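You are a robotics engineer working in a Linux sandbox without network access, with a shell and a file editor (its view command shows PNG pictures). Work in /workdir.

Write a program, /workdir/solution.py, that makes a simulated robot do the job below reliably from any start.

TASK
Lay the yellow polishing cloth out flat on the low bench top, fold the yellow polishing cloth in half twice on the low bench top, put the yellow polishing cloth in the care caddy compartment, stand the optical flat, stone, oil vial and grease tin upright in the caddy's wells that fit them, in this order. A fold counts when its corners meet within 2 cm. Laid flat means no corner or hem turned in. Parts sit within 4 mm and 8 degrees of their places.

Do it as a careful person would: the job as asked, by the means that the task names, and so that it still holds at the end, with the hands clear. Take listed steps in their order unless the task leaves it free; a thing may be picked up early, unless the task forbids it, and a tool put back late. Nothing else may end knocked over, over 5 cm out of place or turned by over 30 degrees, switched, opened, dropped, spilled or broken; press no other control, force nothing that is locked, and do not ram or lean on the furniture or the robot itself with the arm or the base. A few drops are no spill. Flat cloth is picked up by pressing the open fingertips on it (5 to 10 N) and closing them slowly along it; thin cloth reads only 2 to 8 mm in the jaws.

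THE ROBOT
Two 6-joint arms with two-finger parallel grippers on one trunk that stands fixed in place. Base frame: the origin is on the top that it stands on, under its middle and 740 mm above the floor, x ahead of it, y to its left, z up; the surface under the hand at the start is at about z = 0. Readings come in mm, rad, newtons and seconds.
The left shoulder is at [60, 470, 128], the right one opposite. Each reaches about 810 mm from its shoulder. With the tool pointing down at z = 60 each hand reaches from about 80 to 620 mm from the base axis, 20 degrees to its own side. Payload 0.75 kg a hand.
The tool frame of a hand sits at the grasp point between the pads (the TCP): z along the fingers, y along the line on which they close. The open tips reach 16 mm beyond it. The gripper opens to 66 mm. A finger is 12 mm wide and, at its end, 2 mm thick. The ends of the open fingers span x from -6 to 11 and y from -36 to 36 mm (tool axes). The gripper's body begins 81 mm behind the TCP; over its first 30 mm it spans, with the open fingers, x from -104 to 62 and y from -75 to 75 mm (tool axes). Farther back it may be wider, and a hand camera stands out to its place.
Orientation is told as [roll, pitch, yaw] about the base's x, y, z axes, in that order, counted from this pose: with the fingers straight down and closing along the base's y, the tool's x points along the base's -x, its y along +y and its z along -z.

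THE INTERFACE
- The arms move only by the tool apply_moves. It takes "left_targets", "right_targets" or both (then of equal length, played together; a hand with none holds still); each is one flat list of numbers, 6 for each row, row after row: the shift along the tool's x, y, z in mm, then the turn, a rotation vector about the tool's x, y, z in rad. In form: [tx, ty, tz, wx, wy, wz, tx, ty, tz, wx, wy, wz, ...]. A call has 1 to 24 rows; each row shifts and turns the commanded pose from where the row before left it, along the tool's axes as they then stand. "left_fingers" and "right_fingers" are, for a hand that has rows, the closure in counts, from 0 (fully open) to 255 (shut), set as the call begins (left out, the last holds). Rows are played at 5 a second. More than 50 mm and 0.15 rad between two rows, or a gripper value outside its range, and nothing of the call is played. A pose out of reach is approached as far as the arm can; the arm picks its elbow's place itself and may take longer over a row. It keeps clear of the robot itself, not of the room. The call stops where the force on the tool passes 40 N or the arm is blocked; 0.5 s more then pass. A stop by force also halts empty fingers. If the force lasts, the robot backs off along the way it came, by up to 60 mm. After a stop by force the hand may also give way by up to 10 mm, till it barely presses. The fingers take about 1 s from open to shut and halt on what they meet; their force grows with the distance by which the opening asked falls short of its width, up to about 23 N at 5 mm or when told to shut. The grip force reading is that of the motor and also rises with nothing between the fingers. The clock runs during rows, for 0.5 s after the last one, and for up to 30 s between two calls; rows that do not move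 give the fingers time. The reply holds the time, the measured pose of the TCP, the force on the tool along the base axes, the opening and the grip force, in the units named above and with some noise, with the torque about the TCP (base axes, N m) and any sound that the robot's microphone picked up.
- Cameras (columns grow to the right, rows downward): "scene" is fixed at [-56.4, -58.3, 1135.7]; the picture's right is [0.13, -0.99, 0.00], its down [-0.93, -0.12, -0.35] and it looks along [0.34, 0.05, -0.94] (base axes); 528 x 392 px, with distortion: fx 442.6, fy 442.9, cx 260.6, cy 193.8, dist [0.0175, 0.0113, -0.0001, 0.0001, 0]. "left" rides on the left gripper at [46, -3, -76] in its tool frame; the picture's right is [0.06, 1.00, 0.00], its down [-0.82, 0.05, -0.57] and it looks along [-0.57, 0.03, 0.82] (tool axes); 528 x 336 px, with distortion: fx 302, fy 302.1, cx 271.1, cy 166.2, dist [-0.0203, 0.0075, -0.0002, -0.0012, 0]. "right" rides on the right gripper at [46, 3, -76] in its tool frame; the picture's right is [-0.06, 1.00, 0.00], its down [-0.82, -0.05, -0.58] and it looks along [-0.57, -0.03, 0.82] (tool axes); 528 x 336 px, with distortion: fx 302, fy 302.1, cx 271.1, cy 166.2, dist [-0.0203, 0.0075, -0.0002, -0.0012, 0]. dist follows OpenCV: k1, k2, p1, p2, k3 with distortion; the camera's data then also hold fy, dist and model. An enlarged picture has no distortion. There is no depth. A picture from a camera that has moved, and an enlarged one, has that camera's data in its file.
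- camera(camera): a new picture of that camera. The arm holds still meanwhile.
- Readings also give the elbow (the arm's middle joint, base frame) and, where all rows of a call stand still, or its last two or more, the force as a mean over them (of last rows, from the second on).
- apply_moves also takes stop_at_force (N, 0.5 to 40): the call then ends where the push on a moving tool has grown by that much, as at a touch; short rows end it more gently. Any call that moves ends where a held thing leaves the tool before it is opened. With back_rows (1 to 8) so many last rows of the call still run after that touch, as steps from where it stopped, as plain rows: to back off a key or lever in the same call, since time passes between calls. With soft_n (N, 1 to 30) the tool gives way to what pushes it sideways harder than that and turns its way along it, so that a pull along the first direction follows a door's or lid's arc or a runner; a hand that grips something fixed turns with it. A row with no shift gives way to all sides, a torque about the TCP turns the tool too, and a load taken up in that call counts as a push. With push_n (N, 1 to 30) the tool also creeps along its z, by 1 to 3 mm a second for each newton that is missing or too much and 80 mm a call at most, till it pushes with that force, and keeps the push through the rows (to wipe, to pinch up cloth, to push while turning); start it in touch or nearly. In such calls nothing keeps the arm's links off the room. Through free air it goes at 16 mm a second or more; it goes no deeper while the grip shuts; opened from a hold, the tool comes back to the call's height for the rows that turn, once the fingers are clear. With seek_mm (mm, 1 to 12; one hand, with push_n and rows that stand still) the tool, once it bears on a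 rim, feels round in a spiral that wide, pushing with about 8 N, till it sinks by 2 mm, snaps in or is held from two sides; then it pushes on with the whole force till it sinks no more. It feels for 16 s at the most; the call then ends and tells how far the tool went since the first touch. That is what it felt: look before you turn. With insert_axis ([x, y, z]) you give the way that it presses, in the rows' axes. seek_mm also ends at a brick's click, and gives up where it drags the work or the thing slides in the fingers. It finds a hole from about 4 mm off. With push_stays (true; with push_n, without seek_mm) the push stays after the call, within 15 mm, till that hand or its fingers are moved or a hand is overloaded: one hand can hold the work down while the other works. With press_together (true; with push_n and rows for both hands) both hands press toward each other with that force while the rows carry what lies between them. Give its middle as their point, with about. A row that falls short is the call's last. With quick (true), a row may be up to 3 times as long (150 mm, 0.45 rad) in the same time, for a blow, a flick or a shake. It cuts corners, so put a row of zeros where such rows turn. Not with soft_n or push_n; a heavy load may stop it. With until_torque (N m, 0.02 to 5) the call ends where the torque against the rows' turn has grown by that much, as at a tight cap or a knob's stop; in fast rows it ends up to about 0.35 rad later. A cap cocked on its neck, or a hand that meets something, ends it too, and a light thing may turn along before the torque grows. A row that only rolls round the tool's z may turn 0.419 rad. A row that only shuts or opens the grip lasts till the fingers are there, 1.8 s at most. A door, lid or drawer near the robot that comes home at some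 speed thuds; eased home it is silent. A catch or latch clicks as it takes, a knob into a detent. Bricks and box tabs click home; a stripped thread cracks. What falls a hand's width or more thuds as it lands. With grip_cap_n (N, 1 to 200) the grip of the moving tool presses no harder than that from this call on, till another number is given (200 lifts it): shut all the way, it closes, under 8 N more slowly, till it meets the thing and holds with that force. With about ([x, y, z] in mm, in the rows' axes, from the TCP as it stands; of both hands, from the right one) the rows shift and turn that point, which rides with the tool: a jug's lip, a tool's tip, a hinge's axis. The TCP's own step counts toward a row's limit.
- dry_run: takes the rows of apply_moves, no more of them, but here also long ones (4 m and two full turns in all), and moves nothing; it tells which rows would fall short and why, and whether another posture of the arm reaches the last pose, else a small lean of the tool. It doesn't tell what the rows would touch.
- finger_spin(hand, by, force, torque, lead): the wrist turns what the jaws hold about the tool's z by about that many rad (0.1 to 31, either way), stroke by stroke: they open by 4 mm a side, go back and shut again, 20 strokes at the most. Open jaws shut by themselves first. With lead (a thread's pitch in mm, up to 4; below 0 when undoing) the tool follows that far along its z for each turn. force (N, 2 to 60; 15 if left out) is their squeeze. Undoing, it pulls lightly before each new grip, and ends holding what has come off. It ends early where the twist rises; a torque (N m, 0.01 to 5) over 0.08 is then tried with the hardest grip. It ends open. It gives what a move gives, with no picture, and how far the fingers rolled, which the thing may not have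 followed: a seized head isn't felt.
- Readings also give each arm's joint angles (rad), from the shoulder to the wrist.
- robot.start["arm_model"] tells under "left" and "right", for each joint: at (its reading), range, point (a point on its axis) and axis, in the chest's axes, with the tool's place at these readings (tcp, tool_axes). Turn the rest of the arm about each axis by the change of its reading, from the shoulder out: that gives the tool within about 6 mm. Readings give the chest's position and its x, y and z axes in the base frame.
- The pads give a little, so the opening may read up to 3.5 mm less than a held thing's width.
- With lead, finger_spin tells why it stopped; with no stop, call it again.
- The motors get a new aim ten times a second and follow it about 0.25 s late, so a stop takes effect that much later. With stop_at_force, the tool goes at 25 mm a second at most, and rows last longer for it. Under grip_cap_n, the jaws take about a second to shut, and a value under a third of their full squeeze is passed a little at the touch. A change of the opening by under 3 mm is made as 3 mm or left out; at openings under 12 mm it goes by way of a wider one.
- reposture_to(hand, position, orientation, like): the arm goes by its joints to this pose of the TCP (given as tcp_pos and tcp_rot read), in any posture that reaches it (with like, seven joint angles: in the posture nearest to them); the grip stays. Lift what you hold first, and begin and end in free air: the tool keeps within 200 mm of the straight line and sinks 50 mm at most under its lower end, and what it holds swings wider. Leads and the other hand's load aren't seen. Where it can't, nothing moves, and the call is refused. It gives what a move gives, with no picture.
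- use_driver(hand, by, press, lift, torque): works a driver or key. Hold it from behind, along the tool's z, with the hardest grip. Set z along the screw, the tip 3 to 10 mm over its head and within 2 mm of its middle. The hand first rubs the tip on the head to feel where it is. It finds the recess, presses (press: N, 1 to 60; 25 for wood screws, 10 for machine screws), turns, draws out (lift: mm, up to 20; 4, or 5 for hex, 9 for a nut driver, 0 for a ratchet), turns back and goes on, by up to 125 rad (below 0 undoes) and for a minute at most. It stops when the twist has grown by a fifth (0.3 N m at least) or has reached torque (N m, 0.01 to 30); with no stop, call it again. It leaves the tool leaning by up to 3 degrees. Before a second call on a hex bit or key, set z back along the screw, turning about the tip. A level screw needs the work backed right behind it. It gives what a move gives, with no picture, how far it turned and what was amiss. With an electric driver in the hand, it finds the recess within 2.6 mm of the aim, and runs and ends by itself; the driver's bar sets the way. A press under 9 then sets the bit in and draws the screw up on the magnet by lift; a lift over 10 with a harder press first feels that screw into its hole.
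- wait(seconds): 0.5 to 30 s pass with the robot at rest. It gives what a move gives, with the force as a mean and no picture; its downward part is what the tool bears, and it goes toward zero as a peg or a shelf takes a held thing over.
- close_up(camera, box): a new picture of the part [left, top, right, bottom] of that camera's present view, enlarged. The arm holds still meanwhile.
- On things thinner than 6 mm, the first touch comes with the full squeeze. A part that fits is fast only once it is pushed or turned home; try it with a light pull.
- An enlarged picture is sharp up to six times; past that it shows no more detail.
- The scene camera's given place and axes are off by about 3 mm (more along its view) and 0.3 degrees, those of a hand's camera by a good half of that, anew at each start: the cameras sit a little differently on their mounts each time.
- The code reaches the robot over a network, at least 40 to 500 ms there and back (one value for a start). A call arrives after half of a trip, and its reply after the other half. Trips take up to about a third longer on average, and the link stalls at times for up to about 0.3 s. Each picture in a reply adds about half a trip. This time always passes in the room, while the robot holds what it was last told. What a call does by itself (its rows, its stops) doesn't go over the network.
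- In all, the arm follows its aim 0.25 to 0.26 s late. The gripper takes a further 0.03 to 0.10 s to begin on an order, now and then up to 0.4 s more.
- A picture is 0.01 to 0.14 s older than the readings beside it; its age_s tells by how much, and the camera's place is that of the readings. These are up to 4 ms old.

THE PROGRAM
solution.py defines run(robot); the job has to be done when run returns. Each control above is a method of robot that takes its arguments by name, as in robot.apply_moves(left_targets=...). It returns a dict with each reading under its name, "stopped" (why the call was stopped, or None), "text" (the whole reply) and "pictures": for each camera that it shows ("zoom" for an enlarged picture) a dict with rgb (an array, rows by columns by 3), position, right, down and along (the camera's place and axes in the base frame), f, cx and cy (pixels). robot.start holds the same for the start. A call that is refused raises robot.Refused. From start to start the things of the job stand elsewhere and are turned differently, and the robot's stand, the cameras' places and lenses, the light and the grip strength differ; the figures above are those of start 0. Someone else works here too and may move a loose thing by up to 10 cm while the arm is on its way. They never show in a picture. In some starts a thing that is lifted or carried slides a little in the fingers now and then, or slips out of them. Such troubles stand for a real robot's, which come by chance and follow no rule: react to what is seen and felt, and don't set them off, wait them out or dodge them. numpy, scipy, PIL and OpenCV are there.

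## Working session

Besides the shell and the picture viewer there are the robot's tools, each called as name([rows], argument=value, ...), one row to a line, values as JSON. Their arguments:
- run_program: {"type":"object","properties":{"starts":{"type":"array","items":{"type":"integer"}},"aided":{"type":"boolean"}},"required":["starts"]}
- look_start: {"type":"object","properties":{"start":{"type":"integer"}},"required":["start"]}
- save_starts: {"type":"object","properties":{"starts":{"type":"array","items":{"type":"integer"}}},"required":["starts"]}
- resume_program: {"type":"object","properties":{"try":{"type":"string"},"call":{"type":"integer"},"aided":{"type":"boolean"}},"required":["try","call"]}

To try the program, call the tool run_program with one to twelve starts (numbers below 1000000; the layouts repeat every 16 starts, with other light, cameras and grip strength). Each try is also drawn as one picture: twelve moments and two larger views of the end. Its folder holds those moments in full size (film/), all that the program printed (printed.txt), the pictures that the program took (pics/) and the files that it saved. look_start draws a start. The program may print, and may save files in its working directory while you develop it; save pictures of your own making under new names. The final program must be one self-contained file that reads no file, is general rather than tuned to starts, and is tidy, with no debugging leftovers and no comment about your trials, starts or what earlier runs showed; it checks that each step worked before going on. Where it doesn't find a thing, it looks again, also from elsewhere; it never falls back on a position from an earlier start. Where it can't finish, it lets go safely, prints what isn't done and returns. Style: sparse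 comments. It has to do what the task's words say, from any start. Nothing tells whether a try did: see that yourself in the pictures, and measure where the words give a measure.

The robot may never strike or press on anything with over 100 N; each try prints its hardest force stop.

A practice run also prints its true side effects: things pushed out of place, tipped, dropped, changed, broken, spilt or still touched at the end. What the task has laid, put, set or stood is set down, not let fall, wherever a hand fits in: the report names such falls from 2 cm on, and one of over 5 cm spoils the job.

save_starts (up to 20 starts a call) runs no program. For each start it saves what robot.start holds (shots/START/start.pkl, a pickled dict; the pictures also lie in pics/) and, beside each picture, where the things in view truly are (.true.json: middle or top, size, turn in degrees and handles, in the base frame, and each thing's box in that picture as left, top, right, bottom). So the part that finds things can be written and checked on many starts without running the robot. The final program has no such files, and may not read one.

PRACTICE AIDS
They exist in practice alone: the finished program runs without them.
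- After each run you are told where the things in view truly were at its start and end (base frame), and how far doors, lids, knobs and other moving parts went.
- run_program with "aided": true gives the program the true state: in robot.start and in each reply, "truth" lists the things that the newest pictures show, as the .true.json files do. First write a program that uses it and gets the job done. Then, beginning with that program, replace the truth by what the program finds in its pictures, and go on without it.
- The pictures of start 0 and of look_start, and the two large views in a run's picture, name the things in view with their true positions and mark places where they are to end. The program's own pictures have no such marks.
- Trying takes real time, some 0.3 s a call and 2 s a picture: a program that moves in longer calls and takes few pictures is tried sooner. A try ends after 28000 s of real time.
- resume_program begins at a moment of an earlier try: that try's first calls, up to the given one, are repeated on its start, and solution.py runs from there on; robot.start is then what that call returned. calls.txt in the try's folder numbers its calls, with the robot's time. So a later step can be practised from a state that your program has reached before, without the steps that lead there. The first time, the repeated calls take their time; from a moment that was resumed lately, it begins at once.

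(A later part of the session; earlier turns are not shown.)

```bash
cd /workdir; cat src/40_cloth.py
```

```text
# ---------------------------------------------------------------- the cloth

SIDE = 313.0
PINCH = 48.0
INSET = 14.0
FOLD_X = 234.0
HANG = vec(340, 0, 580)
LAY = [(-25, 335), (-25, 282), (95, 238), (245, 75), (325, 22), (317, 4)]
DRAW = [(60, 350), (0, 300), (90, 262), (220, 200), (320, 100), (395, 14)]
# The second fold swings one end of the strip about its middle: bearing and rise in degrees, and slack.
ROLL = [(10, 6, 2), (25, 10, 5), (45, 13, 8), (67, 15, 8), (90, 18, 8), (105, 22, 7), (120, 27, 5), (135, 31, 3),
        (150, 32, 1), (163, 31, 0), (170, 22, 0), (176, 12, 0), (180, 0, 0)]


def sides_of(corners):
    return np.linalg.norm(corners - np.roll(corners, -1, 0), axis=1)


class Hold:
    """A place on a hem: u runs along the hem toward the other hold, v into the cloth."""

    def __init__(self, place, u, inside, skip=0.0):
        self.u, self.v = u, vec(-u[1], u[0]) * inside
        self.place = place + skip * u

    def spot(self, outline, slant, margin):
        """Where to pinch a ridge that runs at this angle to the hem, with both fingers on the cloth."""
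        c, s, half = abs(math.cos(slant)), abs(math.sin(slant)), PINCH / 2
        margin += 16 * s * c
        first = (self.place + self.u * (margin + max(INSET, half * s + 6 * c + 3))
                 + self.v * (margin + max(INSET, half * c + 6 * s + 3)))
        across = heading(bearing(self.u) + slant + math.pi / 2)[:2]
        for along, inward in sorted(itertools.product(range(0, 50, 4), (0, 3, 6)), key=lambda d: d[0] + 3 * d[1]):
            spot = first + along * self.u + inward * self.v
            if outline.covers(spot + np.outer((-1, 0, 1), across * (half + 2))).all():
                return spot
        return None


class Cloth:
    def __init__(self, bench):
        self.bench, self.rig = bench, bench.rig
        self.outline, self.random = None, np.random.default_rng(0)
        taken = (bench.heights() > 0) & (MAP.points()[..., 0] > 150) & (MAP.points()[..., 1] > 60)
        taken &= MAP.fill(apply(bench.caddy, level(rectangle((0, 0), CADDY_HALF + 5)))) == 0
        self.limit = float(np.clip(MAP.points()[taken][:, 1].min(initial=230), 85, 230))
        self.y, self.margin, self.way, self.drawn = min(self.limit - 195, -45), 0.0, 1, 0

    def look(self, z=2.0):
        rough = Outline(self.bench.overview())
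        if rough.area < 5000:
            raise Failed("the cloth is not to be seen")
        self.outline = Outline(self.rig.zoom(np.vstack([level(rough.points + d, h) for d in (-35, 35) for h in (0, 10)])), z)
        return self.outline

    def pinch(self, goals, opening=PINCH, push=7, heights=(20, 8)):
        rig = self.rig
        rig.travel({h: shifted(T, 50 * UP) for h, T in goals.items()}, 140, fingers={h: opening for h in goals})
        # Pressing makes the soft arm creep away from its shoulder.
        rig.lower({h: shifted(T, 2.5 * unit(at(rig.arm[h].shoulder - T[:3, 3], 0))) for h, T in goals.items()}, heights)
        rig.play({h: [None] * 7 for h in goals}, push_n=push)
        rig.grip({h: 0 for h in goals}, 6, push_n=push)
        log("  pinch", [(h, tip_of(rig.where(h)) - tip_of(T), rig.width(h)) for h, T in goals.items()])
        self.ease_off(goals)
        self.margin = 0.0 if self.holds(goals) else (self.margin + 4) % 16
        return self.holds(goals)

    def ease_off(self, hands):
        """Lifts the hands off the bench, into which they are still aimed after a push."""
        rig = self.rig
        for _ in range(2):
            if min(tip_of(rig.where(h))[2] for h in hands) < 8:
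                rig.follow({h: [self.nudged(h, 26 * UP)] for h in hands}, 13)

    def nudged(self, hand, by):
        T = self.rig.where(hand)
        return stretch_to(self.rig.arm[hand], tip_of(T) + by, T[:3, :3], 588)

    def holds(self, hands):
        return all(self.rig.width(h) > 0.7 for h in hands)

    def let_go(self, hands, opening=36, away=(0, 0, 0)):
        self.rig.grip({h: opening for h in hands}, 3)
        self.rig.follow({h: [self.nudged(h, z * UP + np.multiply(away, z / 70)) for z in (25, 70)] for h in hands}, 20)

    def put_down(self, hands):
        """Lowers whatever the hands still hold onto the free bench, and lets go."""
        rig = self.rig
        holding = [h for h in hands if self.holds([h])]
        for h in hands:
            if h not in holding:
                rig.grip({h: 36}, 2)
                rig.follow({h: [self.nudged(h, vec(0, 40 * np.sign(rig.arm[h].shoulder[1]), 60))]}, 25)
                rig.park(h)
        if len(holding) == 1 and tip_of(rig.where(holding[0]))[2] > 100:
            self.trail(holding[0])
        elif holding:
            floor = ndimage.maximum_filter(self.bench.heights(), 41)
            tips = {h: tip_of(rig.where(h)) for h in holding}
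            rig.follow({h: [self.nudged(h, UP * min(0, MAP.sample(floor, [p])[0] + 25 - p[2]))] for h, p in tips.items()}, 25)
            self.let_go(holding)

    def hanging(self, hand, tip):
        arm = self.rig.arm[hand]
        return stretch_to(arm, tip, pointing_down(bearing(tip - arm.shoulder)))

    def trail(self, hand):
        """Lays the cloth that hangs from one hand on the middle of the bench."""
        rig = self.rig
        z = max(tip_of(rig.where(hand))[2], 300)
        rig.follow({hand: [self.nudged(hand, 40 * UP)]}, 25)
        rig.travel({hand: self.hanging(hand, vec(450, self.y, min(z, 420)))}, min(z, 420), 30)
        rig.follow({hand: [self.hanging(hand, vec(x, self.y, z)) for x, z in ((390, 200), (280, 30))]}, 25)
        self.let_go([hand])

    # ------------------------------------------------------------ bringing the corners out

    def lift_way(self, hand, T):
        """Poses that lift the cloth clear of the bench and let it hang over the middle."""
        arm, start = self.rig.arm[hand], tip_of(T)
        twist, out = wrap(bearing(-T[:3, 0]) - bearing(start - arm.shoulder)), at(start - arm.shoulder, 0)
        top = at(arm.shoulder + unit(out) * np.clip(norm(out), 330, 540), 520)
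        stations = np.array([[*at(start, 40), twist], [*at(start, 200), 0.6 * twist], [*top, 0], [*HANG, 0]])
        marks = [a + (b - a) * s for a, b in zip(stations, stations[1:]) for s in (0, 0.25, 0.5, 0.75)] + [stations[-1]]
        return [stretch_to(arm, m[:3], pointing_down(bearing(m[:3] - arm.shoulder) + m[3])) for m in marks]

    def lift(self, tips):
        """Hangs the cloth from one hand, taking it near a tip of its outline."""
        heights, options = self.bench.heights(), []
        for tip in tips:
            spot = self.outline.hold_near(tip["at"], tip["inward"], PINCH + 32 + self.margin)
            worth = tip["own"] - tip["angle"] + 1.5 * self.random.random()
            for hand, off, flip, lean in itertools.product(HANDS, (-0.6, 0, 0.6), (0, math.pi), np.arange(-0.6, 0.61, 0.2)):
                arm, T = self.rig.arm[hand], tip_pose(at(spot, 0), leaning(bearing(tip["inward"]) + off + flip, lean))
                comfort = ease(arm, [T, shifted(T, 50 * UP)])
                if comfort > 0 and clearance(heights, T, PINCH) > 8:
                    options.append((worth + 4 * comfort - abs(lean) - 0.4 * abs(off) - 0.15 * abs(arm.inverse(T)[0][5]), hand, T))
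        for _, hand, T in sorted(options, key=lambda option: -option[0])[:30]:
            way = self.lift_way(hand, T)
            if ease(self.rig.arm[hand], way) > 0:
                log(" lift", hand, tip_of(T))
                if self.pinch({hand: T}) and not self.rig.follow({hand: way}, 30) and self.holds([hand]):
                    return hand
                return self.put_down([hand])
        raise Failed("the cloth is out of reach")

    def catch(self, hand):
        """Takes the hanging cloth's lowest tip, which is one of its corners."""
        rig, inward = self.rig, -np.sign(self.rig.arm[hand].shoulder[1])
        near, rays = at(HANG, 270), []
        for place, yaw, back in ((70, 78, 190), (118, 112, 160)):
            T = tip_pose(near - back * heading(inward * math.radians(place)), leaning(inward * math.radians(yaw), 1.0))
            T = stretch_to(rig.arm[hand], tip_of(T), T[:3, :3], 590)
            rig.travel({hand: T}, 100, fingers={hand: FULL_OPEN})
            view = rig.look(hand, learn=False)
            rays.append(low_rays(view, near))
            dbg_low(view, rays[-1])
            near = at(near, np.clip(rays[-1][0][1][2], 160, 380)) if rays[-1] else near
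        tips = [(p[2] + 2 * miss, p - UP * miss / 2) for p, miss in itertools.starmap(crossing, itertools.product(*rays))
                if miss < 50 and norm((p - HANG)[:2]) < 150]
        log("  catch", [crossing(*r) for r in itertools.product(*rays)])
        if not tips:
            return False
        tip = min(tips, key=lambda t: t[0])[1]
        for yaw in inward * np.radians((105, 95, 115, 85, 125)):
            way = [tip_pose(tip + 17 * UP + s * heading(yaw), leaning(yaw, 1.45)) for s in (-100, -60, -30, 20)]
            if ease(rig.arm[hand], way) > 0:
                for T, step in zip(way, (30, 20, 16, 16)):
                    rig.follow({hand: [T]}, step)
                dbg_low(rig.look(hand, learn=False), [(0, tip)])
                rig.grip({hand: 0}, 6)
                log("  caught", rig.width(hand), tip_of(rig.where(hand)) - tip)
                return self.holds([hand])
        return False

    def draw_out(self):
        """Lays the cloth, which hangs between the hands, on the bench with its flaps trailing."""
        rig = self.rig
        gap = norm(tip_of(rig.where("left")) - tip_of(rig.where("right"))) - 12
        y, ways, self.way = min(self.y, self.limit - 55 - gap / 2), {}, -self.way
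        for hand, side in zip(HANDS, (1, -1)):
            arm, now = rig.arm[hand], rig.where(hand)
            way = [stretch_to(arm, vec(360 + self.way * (s - 230), y + side * gap / 2, z), pointing_down(-side * 1.2))
                   for s, z in DRAW]
            ways[hand] = [rig.within_reach(hand, between(now, way[0], s)) for s in (0.25, 0.5, 0.75)] + way
        log("  draw", self.way, gap, y, [round(ease(rig.arm[h], ways[h]), 2) for h in HANDS])
        if rig.follow(ways, 22):
            return self.put_down(HANDS)
        self.let_go(HANDS)

    def hand_over(self, giver):
        rig, taker, ways = self.rig, other(giver), {}
        for hand in HANDS:
            arm = rig.arm[hand]
            goal = self.hanging(hand, HANG + (0, 95 * np.sign(arm.shoulder[1]), -30))
            ways[hand] = [rig.within_reach(hand, between(rig.where(hand), goal, s)) for s in np.linspace(0.2, 1, 5)]
        rig.follow(ways, 25)
        rig.grip({giver: FULL_OPEN}, 4)
        rig.follow({giver: [ways[giver][-1] @ pose(-90 * UP, np.eye(3))], taker: [ways[taker][-1]]}, 25)
        return taker

    def shake_out(self, tips):
        """Hangs the cloth up, and gets hold of two places on it that lie far apart."""
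        rig, hand = self.rig, self.lift(tips)
        for twist in (0.0, 0.6, -0.6, 0.0, 0.5) if hand else ():
            T = self.hanging(hand, HANG)
            rig.follow({hand: [stretch_to(rig.arm[hand], HANG, turn(twist * UP) @ T[:3, :3])]}, 20, 0.08)
            rig.grip({hand: 0}, 4)
            if not self.holds([hand]):
                break
            if self.catch(other(hand)):
                if norm(tip_of(rig.where("left")) - tip_of(rig.where("right"))) > 300:
                    return self.draw_out()
                log("  hand over")
                hand = self.hand_over(hand)
        if hand:
            self.put_down(HANDS)

    # ------------------------------------------------------------ two hands

    def hauls(self, grips, stations, slants=None):
        """Poses of both hands through stations (x, y, z, bearing from right to left, gap), from where they pinch."""
        tips = [tip_of(grips[h]) for h in HANDS]
        first = vec(*(tips[0] + tips[1])[:2] / 2, 30, bearing(tips[0] - tips[1]), norm(tips[0] - tips[1]))
        stations = [first + (0, 0, 60, 0, 0)] + [vec(*s) for s in stations]
        marks = [(first, 0.0)] + [(a + (b - a) * s, min(1.0, max(0.0, k - 1 + s)))
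                                  for k, (a, b) in enumerate(zip([first] + stations, stations)) for s in (0.25, 0.5, 0.75, 1.0)]
        ways = {}
        for hand, side in zip(HANDS, (0.5, -0.5)):
            T, slant = grips[hand], (slants or {}).get(hand, 0.0)
            yaw, lean = bearing(-T[:3, 0]), math.asin(T[2, 0] * -1)
            ways[hand] = [stretch_to(self.rig.arm[hand], m[:3] + side * m[4] * heading(m[3]),
                                     leaning(yaw + m[3] - first[3] + slant * s, lean * (1 - s))) for m, s in marks]
        return ways

    def spread_plan(self, holds, span):
        """Pinches at two holds, and the way on which the cloth is lifted, stretched and drawn out on the bench."""
        heights, best = self.bench.heights(), (-np.inf,)
        for pair in (holds, holds[::-1]):
            line = bearing(pair[0].place - pair[1].place)
            swing = wrap(math.pi / 2 - line)
            if abs(swing) > 2.0:
                continue
            options = []
            for hand, hold in zip(HANDS, pair):
                arm, found = self.rig.arm[hand], []
                spots = {s: hold.spot(self.outline, s, self.margin) for s in np.radians((0, 30, -30, 60, -60, 90))}
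                for slant, flip, lean in itertools.product(spots, (0, math.pi), np.arange(-0.7, 0.71, 0.175)):
                    if spots[slant] is None:
                        continue
                    T = tip_pose(at(spots[slant], 0), leaning(bearing(hold.u) + slant + flip, lean))
                    comfort = ease(arm, [T, shifted(T, 50 * UP)])
                    if comfort > 0 and clearance(heights, T, PINCH) > 8:
                        found.append((4 * comfort - 0.6 * abs(lean) - 0.7 * abs(slant) - 0.08 * abs(arm.inverse(T)[0][5]),
                                      T, (spots[slant] - hold.place) @ hold.u, slant, lean))
                options.append(sorted(found, key=lambda option: -option[0])[:14])
            pairs = sorted(itertools.product(*options), key=lambda p: -p[0][0] - p[1][0])
            for left, right in [p for p in pairs if hands_apart(p[0][1], p[1][1]) > 14][:30]:
                score = left[0] + right[0] - 0.15 * abs(swing)
                if score <= best[0]:
                    break
                grips = {"left": left[1], "right": right[1]}
                now = tip_of(left[1]) - tip_of(right[1])
                end = bearing(now) + wrap(math.pi / 2 - bearing(now))
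                slants = {h: wrap(bearing(now * s) - bearing(hold.u)) for h, hold, s in zip(HANDS, pair, (-1, 1))}
                gap = max(span - left[2] - right[2], norm(now) - 10)
                way = -np.sign(np.cross(at(pair[0].u, 0), at(pair[0].v, 0))[2])
                x = 350 - 205 * way
                ways = self.hauls(grips, [(x + 90 * way, self.y, 240, end, norm(now))]
                                  + [(x + s * way, self.y, z, end, gap) for s, z in LAY], slants)
                if (all(ease(self.rig.arm[h], ways[h]) > 0 for h in HANDS)
                        and min(map(hands_apart, *ways.values())) > 10):
                    best = (score, grips, ways, way)
                    self.info = (np.degrees([left[3], right[3]]), np.array([left[4], right[4]]), way, np.degrees(swing).round())
        return best[1:]

    def spread(self, grips, ways, way):
        rig = self.rig
        if not self.pinch(grips) or rig.follow({h: w[1:13] for h, w in ways.items()}, 25) or not self.holds(HANDS):
            return self.put_down(HANDS)
        st(rig, "hung")
        if rig.follow({h: w[13:-4] for h, w in ways.items()}, 25):
            return self.put_down(HANDS)
        st(rig, "down")
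        rig.follow({h: w[-1:] for h, w in ways.items()}, 8)
        rig.play({h: [None] * 4 for h in HANDS}, push_n=6)
        stroke = {h: [self.nudged(h, (s * way, 0, 0)) for s in (0, 0, 3, 7, 12, 18, 24, 30)] for h in HANDS}
        rig.play(stroke, {h: 58 for h in HANDS}, push_n=6)
        self.ease_off(HANDS)
        self.let_go(HANDS, 58)
        self.drawn = way

    def smooth(self, corners, way):
        """Strokes the hem that was held outward with the shut fingertips, to draw out the pinches' ridge."""
        rig, order = self.rig, corners[np.argsort(way * corners[:, 0])]
        lead, out = order[2:][np.argsort(-order[2:, 1])], at(unit(order[2:].sum(0) - order[:2].sum(0)), 0)
        u = unit(at(lead[1] - lead[0], 0))
        goals = {h: shifted(stretch_to(rig.arm[h], at(p, 0) + 30 * s * u + 28 * out, leaning(bearing(s * u), 0)), -40 * out)
                 for h, p, s in zip(HANDS, lead, (1, -1))}
        rig.travel({h: shifted(T, 40 * UP) for h, T in goals.items()}, 130, fingers={h: 0 for h in HANDS})
        rig.lower(goals, (18, 7))
        rig.play({h: [None] * 5 for h in HANDS}, push_n=7)
        rig.follow({h: [self.nudged(h, 40 * out)] for h in HANDS}, 8, push_n=7)
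        self.ease_off(HANDS)
        self.let_go(HANDS, 0)

    def spreads(self, tips):
        """Pairs of holds on one hem, with the hem's length between them, the most promising first."""
        def hold(tip, way):
            hem = tip["hems"][way]
            return Hold(tip["at"], unit(hem[:70][-1] - hem[0]), way)

        options = []
        for a, way in itertools.product(tips, (1, -1)):
            hem, start = a["hems"][way], hold(a, way)
            length, back = norm(hem[-1] - hem[0]), unit(hem[-70:][0] - hem[-1])
            if length > 190:
                ends = [b for b in tips if norm(b["at"] - hem[-1]) < 25 and norm(b["at"] - a["at"]) > SIDE - 25]
                end = Hold(ends[0]["at"], back, -way) if ends else Hold(hem[-1], back, -way, 8.0)
                worth = length / 100 + 2 * a["own"] + sum(0.5 + 2 * b["own"] for b in ends[:1])
                options.append((worth, [start, end], SIDE if ends else norm(end.place - start.place)))
            for b in tips:
                gap = b["at"] - a["at"]
                if way > 0 and min(a["own"], b["own"]) > 0.5 and 140 < norm(gap) < SIDE + 12:
                    end = hold(b, -1)
                    facing = min(start.u @ unit(gap), -end.u @ unit(gap))
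                    if facing > 0.2:
                        options.append((norm(gap) / 200 + facing + 2 * (a["own"] + b["own"]), [start, end], SIDE))
        options = [(worth + 0.4 * self.random.random(), *rest) for worth, *rest in options]
        return sorted((o for o in options if o[0] > 4.2 - 2.5 * self.outline.area / SIDE ** 2), key=lambda option: -option[0])

    def step(self):
        tips = self.outline.tips()
        for worth, holds, span in self.spreads(tips)[:5]:
            plan = self.spread_plan(holds, span)
            log(" pair", round(worth, 1), holds[0].place, holds[1].place, round(span), bool(plan))
            if plan:
                log("  plan", self.info, self.margin)
                return self.spread(*plan)
        self.shake_out(tips)

    # ------------------------------------------------------------ folding

    def fold(self, corners):
        rig, arm = self.rig, self.rig.arm["right"]
        order = corners[np.argsort(corners[:, 0])]
        near, far = (level(pair[np.argsort(-pair[:, 1])]) for pair in (order[:2], order[2:]))
        ends = (near + far) / 2 + self.bias * unit((far - near).sum(0))
        u = unit(ends[1] - ends[0])
        grips = {h: tip_pose(p + s * INSET * u, leaning(bearing(-s * u), 0)) for h, p, s in zip(HANDS, ends, (1, -1))}
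        gap, y = norm(ends[1] - ends[0]) - 2 * INSET, self.y
        ways = self.hauls(grips, [(ends[:, 0].mean(), y, 170, math.pi / 2, gap)]
                          + [(FOLD_X + x, y, z, math.pi / 2, gap) for x, z in ((175, 170), (175, 150), (50, 40), (0, 13))])
        if (not self.pinch(grips) or rig.follow({h: w[1:13] for h, w in ways.items()}, 16) or st(rig, "hung")
                or rig.follow({h: w[13:] for h, w in ways.items()}, 16) or not self.holds(HANDS)):
            return self.put_down(HANDS)
        st(rig, "laid")
        self.let_go(["left"], away=(-12, 0, 0))
        rig.park("left")
        st(rig, "left")
        dbg_zoom(rig, "strip%d" % rig.calls, (300, y), 200)
        mid = vec(FOLD_X, y + 1, 12)
        radius, way = norm((tip_of(rig.where("right")) - mid)[:2]), []
        for a, rise, slack in ROLL:
            a, rise = math.radians(a) - math.pi / 2, math.radians(rise)
            tip = mid + (radius - slack) * (math.cos(rise) * heading(a) + math.sin(rise) * UP)
            way.append(stretch_to(arm, tip, leaning(a, 0)))
        if rig.follow({"right": way}, 15):
            return self.put_down(["right"])
        rig.follow({"right": way[-1:]}, 10)
        st(rig, "rolled")
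        self.let_go(["right"], 26, away=(-45, 0, 0))

    def stow(self, corners):
        """Tows the folded cloth by its closed corner, low over the caddy's wall and into the compartment."""
        rig, arm, caddy = self.rig, self.rig.arm["right"], self.bench.caddy
        closed = min(self.outline.tips(), key=lambda t: t["at"].sum())["at"]
        d = unit(at(self.outline.mid - closed, 0))
        start, mid = at(closed, 0) + 17 * d, apply(caddy, level(TRAY_MID))
        way = max((caddy[:3, :3] @ heading(a) for a in np.radians((45, 135, 225, 315))), key=lambda w: w @ unit(mid - start))
        yaw, twist = bearing(d), wrap(bearing(-way) - bearing(d))
        back, entry, end = start - 30 * d, mid - 190 * way, mid + 94 * way
        stations = [(at(start - 10 * d, 30), 0, -0.15), (at(back, 65), 0, -0.3)]
        stations += [(at(back + (entry - back) * s, 65), s, -0.3) for s in (0.25, 0.5, 0.75, 1.0)]
        stations += [(at(end - 60 * way, 65), 1, -0.3), (at(end - 20 * way, 25), 1, -0.15), (at(end, 8), 1, 0)]
        poses = [stretch_to(arm, p, leaning(yaw + twist * s, lean)) for p, s, lean in stations]
        if (not self.pinch({"right": tip_pose(start, leaning(yaw, 0))}, 56, 3, (26, 14, 6))
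                or st(rig, "shut") or rig.follow({"right": poses[:2]}, 14) or rig.follow({"right": poses[2:7]}, 19)
                or st(rig, "over") or rig.follow({"right": poses[7:]}, 12)):
            return self.put_down(["right"])
        self.let_go(["right"], 50)
```

```bash
cd /workdir; sed -n 150,285p src/00_base.py; sed -n 1,12p src/10_rig.py
```

```text
    def points(self):
        return self.to_world(np.stack(np.meshgrid(np.arange(self.shape[1]), np.arange(self.shape[0])), -1))

    def warp(self, view, image, z=0.0):
        return cv2.warpPerspective(image, view.homography(z) @ self.A, self.shape[::-1],
                                   flags=cv2.INTER_LINEAR | cv2.WARP_INVERSE_MAP)

    def sample(self, image, P, outside=0.0):
        cr = self.to_cell(P)
        return ndimage.map_coordinates(image, [cr[..., 1], cr[..., 0]], order=1, cval=outside, output=float)

    def fill(self, polygon, image=None):
        image = np.zeros(self.shape, np.uint8) if image is None else image
        return cv2.fillPoly(image, [np.round(self.to_cell(polygon) * 8).astype(np.int32)], 1, shift=3)


def disc(radius):
    n = 2 * int(round(radius)) + 1
    return cv2.getStructuringElement(cv2.MORPH_ELLIPSE, (n, n))


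class Speckles:
    """The bench top's grain as the scene camera sees it; a hand camera finds its place on it."""

    def __init__(self, views, grid):
        self.grid = grid
        self.map, self.known = np.zeros(grid.shape, np.float32), np.zeros(grid.shape, bool)
        for view in views:
            grain, ok = self.grain(view, grid, view.rgb)
            self.map[ok] = grain[ok]
            self.known |= ok

    @staticmethod
    def grain(view, grid, rgb):
        top = grid.warp(view, rgb).astype(np.float32)
        grey = top.mean(2) + 1
        if not (grey > 5).any():
            return np.zeros(grid.shape, np.float32), np.zeros(grid.shape, bool)
        ok = (grey > 0.55 * np.percentile(grey[grey > 5], 85)) & (np.ptp(top, axis=2) < 0.3 * grey)
        d = np.dstack([grid.points() - view.eye[:2], np.full(grid.shape, -view.eye[2])])
        ok &= (d @ view.T[:3, 2] > 10) & ((d * d).sum(2) < 2.2 * view.eye[2] * view.K[0, 0])
        ok = cv2.erode(ok.astype(np.uint8), np.ones((13, 13), np.uint8)) > 0
        level = np.log(grey)
        fine = cv2.GaussianBlur(level, (0, 0), 0.9) - cv2.GaussianBlur(level, (0, 0), 2.5)
        return np.clip(fine, -0.06, 0.06) * ok, ok

    def matches(self, view, reach, half=18):
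        """Rows of (x, y as the view places a patch; x, y where it lies on the map)."""
        c = self.grid.to_cell(view.on_level([view.w / 2, view.h / 4]))[::-1].round().astype(int)
        lo, hi = np.maximum(c - 260, 0), np.minimum(c + 260, self.grid.shape)
        if (hi - lo).min() < 2 * (half + reach) + 2:
            return np.zeros((0, 4))
        part = np.s_[lo[0]:hi[0], lo[1]:hi[1]]
        grid = Grid(self.grid.lo + lo, self.grid.lo + hi - 0.5)
        grain, ok = self.grain(view, grid, cv2.GaussianBlur(view.rgb, (0, 0), 0.8))
        ground, span = self.map[part], half + reach
        cover = cv2.blur((ok & self.known[part]).astype(np.float32), (2 * half, 2 * half))
        found = []
        for r, c in np.argwhere(cover[span:-span:12, span:-span:12] > 0.6) * 12 + span:
            s = cv2.matchTemplate(ground[r - span:r + span, c - span:c + span],
                                  grain[r - half:r + half, c - half:c + half], cv2.TM_CCOEFF_NORMED)
            _, best, _, (j, i) = cv2.minMaxLoc(s)
            if best > 0.45 and 0 < i < 2 * reach and 0 < j < 2 * reach:
                peak = lambda a, b: 0.5 * (a - b) / (a - 2 * best + b - 1e-9)
                move = vec(j - reach + peak(s[i, j - 1], s[i, j + 1]), i - reach + peak(s[i - 1, j], s[i + 1, j]))
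                found.append([*grid.to_world([c, r]), *grid.to_world(move + [c, r])])
        return np.array(found).reshape(-1, 4)


# ---------------------------------------------------------------- arms

class Arm:
    """Kinematics, and a fitted model of where the hand truly is when it reads a pose."""
    JOINTS = [0, 1, 3, 4, 5, 6]
    SPREAD = np.r_[0.01, 0.01, 0.01, 0.04, 0.04, 0.04, [3.0] * 3, [0.005] * 3, [1.5] * 3, [0.004] * 3]

    def __init__(self, model, chest):
        pick = lambda key: np.array([model[key][j] for j in self.JOINTS], float)
        q, points = pick("at"), pick("point") + chest
        self.limits, self.side, self.shoulder = pick("range"), pick("axis")[0][2], points[1]
        upper = points[2] - self.shoulder
        self.upper, self.fore = norm(upper), norm(points[4] - points[2])
        self.hand = norm(model["tcp"] + chest - points[4])
        self.crook = math.atan2(upper @ heading(self.side * q[0]), upper[2]) - q[1]
        self.fit, self.doubt = np.zeros(len(self.SPREAD)), np.eye(len(self.SPREAD))

    def inverse(self, T):
        """Joint angles (elbow up, wrist bent down), and their axes and places."""
        wrist = T[:3, 3] - self.hand * T[:3, 2]
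        w = wrist - self.shoulder
        d = np.clip(norm(w), 60.0, self.upper + self.fore - 0.01)
        swing = bearing(w)
        lift = math.atan2(math.hypot(w[0], w[1]), w[2])
        lift -= math.acos((self.upper ** 2 + d * d - self.fore ** 2) / (2 * self.upper * d))
        bend = math.pi - math.acos((self.upper ** 2 + self.fore ** 2 - d * d) / (2 * self.upper * self.fore))
        F = turn([0, 0, swing]) @ turn([0, lift + bend, 0])
        M = F.T @ T[:3, :3]
        roll, twist = math.atan2(M[1, 2], M[0, 2]), math.atan2(M[2, 1], -M[2, 0])
        pitch = math.acos(max(-1.0, min(1.0, M[2, 2])))
        q = vec(self.side * swing, lift - self.crook, bend + self.crook, self.side * roll, pitch, self.side * twist)
        axes = np.array([UP, F[:, 1], F[:, 1], F[:, 2], F @ heading(roll + math.pi / 2), T[:3, 2]])
        return q, axes, np.array([self.shoulder, self.shoulder, wrist - self.fore * F[:, 2], wrist, wrist, wrist])

    def margin(self, T):
        """How far (rad) a pose is from joint ends, a stretched elbow, a straight wrist and the trunk."""
        q = self.inverse(T)[0]
        ends = min(np.min(q - self.limits[:, 0]), np.min(self.limits[:, 1] - q))
        inward = -np.sign(self.shoulder[1]) * self.side * q[0]
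        return float(min(ends - 0.05, q[2] - self.crook - 0.35, q[4] - 0.2, 2.0 - abs(q[3]), 3 * (1.15 + inward), 3 * (1.28 - inward)))

    def sensitivity(self, T):
        _, axes, points = self.inverse(T)
        p, R, E, O = T[:3, 3], T[:3, :3], np.eye(3), np.zeros((3, 3))
        return np.block([[np.cross(axes, p - points).T, E, np.cross(E, p).T, R, O], [axes.T, O, E, O, R]]) * self.SPREAD

    def true(self, T, sign=1.0):
        e = sign * self.sensitivity(T) @ self.fit
        return pose(T[:3, 3] + e[:3], turn(e[3:]) @ T[:3, :3])

    def read(self, T):
        guess = self.true(T, -1.0)
        return guess @ inv(self.true(guess)) @ T

    def learn(self, T, error, spread):
        J = self.sensitivity(T)
        S = J @ self.doubt @ J.T + spread + np.diag([0.5 ** 2] * 3 + [0.002 ** 2] * 3)
        miss = error - J @ self.fit
        if miss @ np.linalg.solve(S, miss) > 60:
            return False
        gain = self.doubt @ J.T @ np.linalg.inv(S)
        self.fit, self.doubt = self.fit + gain @ miss, self.doubt - gain @ J @ self.doubt
        return True

    def uncertainty(self, T):
        J = self.sensitivity(T)[:3]
        return math.sqrt(np.trace(J @ self.doubt @ J.T))


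# ---------------------------------------------------------------- motion and looking

FELL_SHORT = "fell short"


class Rig:
    def __init__(self, robot):
        self.robot = robot
        self.state = dict(robot.start)
        chest = np.array(self.state["chest position"], float)
```

```bash
cd /workdir; cat src/20_see.py
```

```text
# ---------------------------------------------------------------- finding things

BENCH = Grid((0, -760), (720, 640), 4.0)
CADDY_HALF = vec(115, 150)
CADDY_TOP, CADDY_FLOOR = 22.0, 5.0
TRAY_MID, TRAY_HALF = vec(0, -35), 108.4
WELLS = {"flat": (vec(-84.1, 112), 23.3), "stone": (vec(-21.3, 112), vec(10.5, 26.5)),
         "vial": (vec(30.5, 112), 15.3), "tin": (vec(88.4, 112), 19.3)}


def white_of(view):
    """The bench top's colour in this picture."""
    top = BENCH.warp(view, view.rgb)[20:140, 70:320].reshape(-1, 3).astype(float)
    top = top[top.min(1) > 40]
    top = top[np.ptp(top, axis=1) < 0.3 * top.mean(1)]
    if len(top) < 30:
        return np.full(3, 200.0)
    return np.median(top[top.mean(1) >= np.percentile(top.mean(1), 40)], axis=0)


def colours(view):
    """Masks of the colours that the things have."""
    hue, sat, val = cv2.split(cv2.cvtColor((view.rgb / view.white).astype(np.float32), cv2.COLOR_RGB2HSV))
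    band = lambda lo, hi: (hue - lo) % 360 < hi - lo
    return {"yellow": band(35, 66) & (sat > 0.42) & (val > 0.16),
            "wood": band(12, 35) & (sat > 0.3) & (sat < 0.7) & (val > 0.42),
            "green": band(95, 175) & (sat > 0.18) & (val > 0.12)}


def rectangle(mid, half):
    return np.asarray(mid, float) + np.array([[-1, -1], [1, -1], [1, 1], [-1, 1]]) * half


def circle(mid, radius, count=32):
    a = np.linspace(0, 2 * math.pi, count, endpoint=False)
    return np.asarray(mid, float) + radius * np.c_[np.cos(a), np.sin(a)]


def level(P, z=0.0):
    P = np.asarray(P, float)
    return np.concatenate([P[..., :2], np.full(P.shape[:-1] + (1,), z)], -1)


def flat_pose(x, y, yaw, z=0.0):
    return pose(vec(x, y, z), turn([0, 0, yaw]))


def yaw_of(T):
    return bearing(T[:3, 0])


def along_outline(polygon, spacing=6.0, skip=3.0):
    """Points on a counter-clockwise polygon's sides, and the sides' outward normals."""
    points, normals = [], []
    for a, b in zip(polygon, np.roll(polygon, -1, 0)):
        d, length = unit(b - a), norm(b - a)
        marks = np.linspace(skip, length - skip, max(2, int(length / spacing))) if length > 3 * skip else [length / 2]
        points += [a + d * s for s in marks]
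        normals += [(d[1], -d[0])] * len(marks)
    return np.array(points), np.array(normals)


def best_match(layers, reach, yaws):
    """The level pose at which painted patterns fit top views best; layers are (top view, paint(grid, pose))."""
    n = math.ceil(reach / BENCH.cell)
    patch = Grid(-np.full(2, n * BENCH.cell), np.full(2, (n + 0.5) * BENCH.cell), BENCH.cell)
    best = (-np.inf, None)
    for yaw in yaws:
        T = flat_pose(0, 0, yaw)
        score = sum(cv2.filter2D(top, -1, paint(patch, T).astype(np.float32), borderType=cv2.BORDER_CONSTANT)
                    for top, paint in layers)
        _, most, _, cell = cv2.minMaxLoc(score)
        if most > best[0]:
            best = (most, flat_pose(*BENCH.to_world(cell), yaw))
    return best[0] * BENCH.cell ** 2, best[1]


def edge_offsets(view, uv, normals, reach, darker=False):
    """How far (px) along each normal the strongest edge lies, and how strong it is."""
    steps = np.arange(-reach - 1, reach + 1.01, 0.5)
    path = (uv[:, None] + normals[:, None] * steps[:, None]).astype(np.float32)
    profile = np.sqrt(cv2.remap(view.rgb.astype(np.float32, copy=False), path[..., 0], path[..., 1], cv2.INTER_LINEAR))
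    slope = ndimage.gaussian_filter1d(profile, 1.6, axis=1, order=1)
    strength = (np.maximum(-slope.sum(2), 0) / 1.7 if darker else np.linalg.norm(slope, axis=2))[:, 1:-1]
    steps = steps[1:-1]
    i = np.argmax(strength * np.exp(-0.5 * (steps / reach) ** 2), axis=1).clip(1, len(steps) - 2)
    a, b, c = (strength[np.arange(len(i)), i + k] for k in (-1, 0, 1))
    inside = ((path > 1) & (path < [view.w - 2, view.h - 2])).all((1, 2))
    peak = (b >= a) & (b >= c) & inside
    return steps[i] + 0.25 * ((a - c) / np.minimum(a - 2 * b + c, -1e-6)).clip(-2, 2), b * peak


def fit_edges(views, edges, x, spread, reaches, darker=False):
    """Moves the parameters x till edges(x, view) -> (points, tangents, shifts by x) lie on the pictures' edges.

    Returns them with the share of points that found their edge."""
    start, x, share = np.array(x, float), np.array(x, float), 0.0
    for reach in reaches:
        rows, misses, total = [], [], 0
        for view in views:
            P, N, shift = edges(x, view)
            uv = view.project(P)
            keep = view.shows(uv) & ((P - view.eye) @ view.T[:3, 2] > 20)
            if keep.sum() < 4:
                continue
            P, N, shift, uv = P[keep], N[keep], shift[keep], uv[keep]
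            tangent = view.project(P + N) - uv
            n = tangent[:, ::-1] * [1, -1] / np.linalg.norm(tangent, axis=1, keepdims=True).clip(1e-6)
            scale = np.median(view.K[0, 0] / ((P - view.eye) @ view.T[:3, 2]))
            offset, strength = edge_offsets(view, uv, n, max(2.0, reach * scale), darker)
            slopes = np.stack([((view.project(P + 0.01 * shift[:, k]) - uv) * n).sum(1) / 0.01
                               for k in range(len(x))], 1)
            good = strength > 0.12
            rows.append(slopes[good] / scale)
            misses.append(offset[good] / scale)
            total += len(P)
        if not rows or sum(map(len, misses)) < 8:
            return x, 0.0
        A, y, step = np.vstack(rows), np.concatenate(misses), np.zeros(len(x))
        for _ in range(6):
            w = 4 / (1 + ((y - A @ step) / max(0.4, reach / 4)) ** 2)
            step = np.linalg.solve(A.T @ (A * w[:, None]) + np.diag(1 / np.square(spread)),
                                   A.T @ (w * y) + (start - x) / np.square(spread))
        x += step
        share = (abs(y - A @ step) < 0.8).sum() / total
    return x, share


def well_outline(name):
    mid, size = WELLS[name]
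    return rectangle(mid, size) if name == "stone" else circle(mid, size, 40)


def paint_caddy(grid, T, wood):
    place = lambda polygon: apply(T, level(polygon))
    holes = grid.fill(place(rectangle(TRAY_MID, TRAY_HALF)))
    for name in WELLS:
        grid.fill(place(well_outline(name)), holes)
    top = grid.fill(place(rectangle((0, 0), CADDY_HALF))) * (1.0 - holes)
    return 3 * top - holes if wood else holes - top


def guess_caddy(view):
    masks = colours(view)
    layers = [(BENCH.warp(view, masks[c].astype(np.float32), CADDY_TOP), lambda g, T, w=c == "wood": paint_caddy(g, T, w))
              for c in ("wood", "green")]
    score, T = best_match(layers, 195, np.radians(np.arange(0, 360, 4)))
    return T if score > 20000 else None


def fit_caddy(views, T, filled=(), reaches=(9, 6, 3, 2, 1.5), stretch=1e-4):
    """Fits the caddy to the rims of its empty hollows and its far sides; returns its pose, the fit's share and its scale."""
    hollows = [rectangle(TRAY_MID, TRAY_HALF)] + [well_outline(name) for name in WELLS if name not in filled]
    rims, normals = (np.vstack(a) for a in zip(*(along_outline(hollow, 4.0, 2.0) for hollow in hollows)))
    sides, outward = along_outline(rectangle((0, 0), CADDY_HALF), 4.0, 10.0)

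    def edges(x, view):
        M = flat_pose(*x[:3])
        far = ((apply(inv(M), view.eye)[:2] - sides) * outward).sum(1) < 0
        P, N = (level(np.vstack(a)) @ M[:3, :3].T for a in ((rims, sides[far]), (normals, outward[far])))
        return (x[3] * P + at(x, CADDY_TOP), np.cross(UP, N),
                np.stack([P * 0 + (1, 0, 0), P * 0 + (0, 1, 0), np.cross(UP, P), P], 1))

    x, share = fit_edges(views, edges, [*T[:2, 3], yaw_of(T), 1.0], (10, 10, 0.1, stretch), reaches, darker=True)
    return flat_pose(*x[:3]), share, x[3]


class Outline:
    """The cloth's outline on the bench."""

    def __init__(self, view, z=2.0):
        self.view, self.grid = view, Grid((-40, -760), (740, 640), 1.0)
        yellow = self.grid.warp(view, colours(view)["yellow"].astype(np.float32), z) > 0.5
        mask = cv2.morphologyEx(yellow.astype(np.uint8), cv2.MORPH_CLOSE, disc(2))
        contours = cv2.findContours(mask, cv2.RETR_EXTERNAL, cv2.CHAIN_APPROX_NONE)[0]
        contour = max(contours, key=cv2.contourArea, default=None)
        self.area = 0.0 if contour is None else cv2.contourArea(contour)
        if self.area < 500:
            return
        self.mask = cv2.drawContours(np.zeros_like(mask), [contour], 0, 1, -1)
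        P = ndimage.gaussian_filter1d(self.grid.to_world(contour[:, 0]), 1.0, axis=0, mode="wrap")
        P = np.vstack([P, P[:1]])[::1 if cv2.contourArea(P.astype(np.float32), True) > 0 else -1]
        run = np.r_[0, np.cumsum(np.linalg.norm(np.diff(P, axis=0), axis=1))]
        self.points = np.c_[tuple(np.interp(np.arange(0, run[-1]), run, P[:, k]) for k in (0, 1))]
        self.mid = self.grid.to_world(np.argwhere(self.mask).mean(0)[::-1])

    def covers(self, P):
        return self.grid.sample(self.mask, P) > 0.5

    def angles(self, near, far):
        """The inner angle at each point, between the stretches from near to far mm on either side."""
        a, b = (np.roll(self.points, k * far, 0) - np.roll(self.points, k * near, 0) for k in (-1, 1))
        return (np.arctan2(b[:, 1], b[:, 0]) - np.arctan2(a[:, 1], a[:, 0])) % (2 * math.pi), a, b

    def lying_flat(self):
        """Where the outline casts no shade, as a hem on the bench does not and a fold does."""
        along = np.roll(self.points, -4, 0) - np.roll(self.points, 4, 0)
        out = along[:, ::-1] * [1, -1] / np.linalg.norm(along, axis=1, keepdims=True).clip(1e-6)
        grey = (self.grid.warp(self.view, self.view.rgb) / self.view.white).mean(2).astype(np.float32)
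        near = np.median([self.grid.sample(grey, self.points + out * d) for d in (4, 5, 6, 7)], axis=0)
        gap = cv2.distanceTransform(1 - self.mask, cv2.DIST_L2, 3)
        bare = ((gap > 16) & (gap < 50) & (grey > 0.7)).astype(np.float32)
        bench = cv2.blur(grey * bare, (81, 81)) / (cv2.blur(bare, (81, 81)) + 1e-6)
        shade = 1 - near / self.grid.sample(bench, self.points).clip(0.5)
        return np.clip((0.14 - ndimage.median_filter(shade, 15, mode="wrap")) / 0.08, 0, 1)

    def hem(self, i, way, flat):
        """The stretch of outline that runs straight and flat from point i."""
        order = (i + way * np.arange(min(len(self.points) // 2, 335))) % len(self.points)
        P, flat, end = self.points[order], flat[order], 30
        for k in range(30, len(P), 3):
            d = unit(P[k] - P[0])
            if abs((P[:k] - P[0]) @ [d[1], -d[0]]).max() > 5.0 + 0.025 * k:
                break
            if flat[:k].mean() > 0.6 and (flat[k - 20:k].mean() > 0.5 or k > 270):
                end = k
        return P[:end]

    def tips(self):
        """The outline's convex corners, with how much (0 to 1) each looks like one of the cloth's own."""
        close, wide = self.angles(0, 9)[0], self.angles(0, 24)[0]
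        sides, a, _ = self.angles(5, 30)
        bend, flat, found = close + wide, self.lying_flat(), []
        for i in np.flatnonzero((bend == ndimage.minimum_filter1d(bend, 41, mode="wrap")) & (wide < 2.5)):
            lying = [flat[(i + way * np.arange(4, 34)) % len(flat)].mean() for way in (1, -1)]
            doubt = 2.5 * abs(sides[i] - math.pi / 2) + 3.3 * max(close[i], 1.5) - 0.9 * min(lying) - 2.1 * max(lying)
            own = 1 / (1 + math.exp(doubt - 5.5))
            found.append({"at": self.points[i], "angle": sides[i], "own": own,
                          "inward": turn([0, 0, sides[i] / 2])[:2, :2] @ unit(a[i]),
                          "hems": {way: self.hem(i, way, flat) for way in (1, -1)}})
        return found

    def quadrangle(self):
        """The corners where the outline's four sides meet, and how far the cloth stays away from each."""
        box = cv2.boxPoints(cv2.minAreaRect(self.points.astype(np.float32))).astype(float)
        lines = []
        for a, b in zip(box, np.roll(box, -1, 0)):
            d, length = unit(b - a), norm(b - a)
            s, off = (self.points - a) @ d, abs((self.points - a) @ [d[1], -d[0]])
            side = self.points[(s > 0.15 * length) & (s < 0.85 * length) & (off < 30)]
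            line = cv2.fitLine(side.astype(np.float32), cv2.DIST_HUBER, 1.0, 0.01, 0.001).ravel() if len(side) > 20 else (*d, *a)
            lines.append(np.cross([line[2], line[3], 1.0], [line[2] + line[0], line[3] + line[1], 1.0]))
        meet = np.cross(np.roll(lines, 1, 0), lines)
        corners = meet[:, :2] / np.where(abs(meet[:, 2:]) > 0.1, meet[:, 2:], 0.1)
        return corners, np.linalg.norm(self.points - corners[:, None], axis=2).min(1)

    def hold_near(self, tip, toward, span):
        """Where fingers span mm apart, closing across the direction toward, find cloth near this tip."""
        side, offsets = vec(-toward[1], toward[0]), np.arange(-90.0, 91.0)
        for inset in range(20, 80, 2):
            line = tip + inset * toward + offsets[:, None] * side
            room = ndimage.minimum_filter1d(self.covers(line).astype(np.uint8), int(span) + 4) > 0
            room &= abs(offsets) < span / 2
            if room.any():
                return line[room][np.argmin(abs(offsets[room]))]
        return tip + 40 * toward


def low_rays(view, near):
    """Rays to the lowest tips of the hanging cloth, the lowest first; near is a point about under it."""
    mask = cv2.morphologyEx(colours(view)["yellow"].astype(np.uint8), cv2.MORPH_OPEN, np.ones((2, 2), np.uint8))
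    contours = cv2.findContours(mask, cv2.RETR_EXTERNAL, cv2.CHAIN_APPROX_NONE)[0]
    uv = max(contours, key=cv2.contourArea, default=np.zeros((0, 1, 2)))[:, 0].astype(float)
    if len(uv) < 120:
        return []
    rays, ahead = view.rays(ndimage.gaussian_filter1d(uv, 1.5, axis=0, mode="wrap")), unit(at(near - view.eye, 0))
    P = view.eye + rays * ((near - view.eye) @ ahead / (rays @ ahead))[:, None]
    z = P[:, 2]
    low = np.flatnonzero((z == ndimage.minimum_filter1d(z, 41, mode="wrap")) & (z < z.min() + 45))
    return [(view.eye, P[i]) for i in low[np.argsort(z[low])]]


def crossing(a, b):
    """Where two rays, each given by two points, pass closest, and by how much they miss."""
    u, v = unit(a[1] - a[0]), unit(b[1] - b[0])
    s, t = np.linalg.lstsq(np.c_[u, -v], b[0] - a[0], rcond=None)[0]
    p, q = a[0] + s * u, b[0] + t * v
    return (p + q) / 2, norm(p - q)
```

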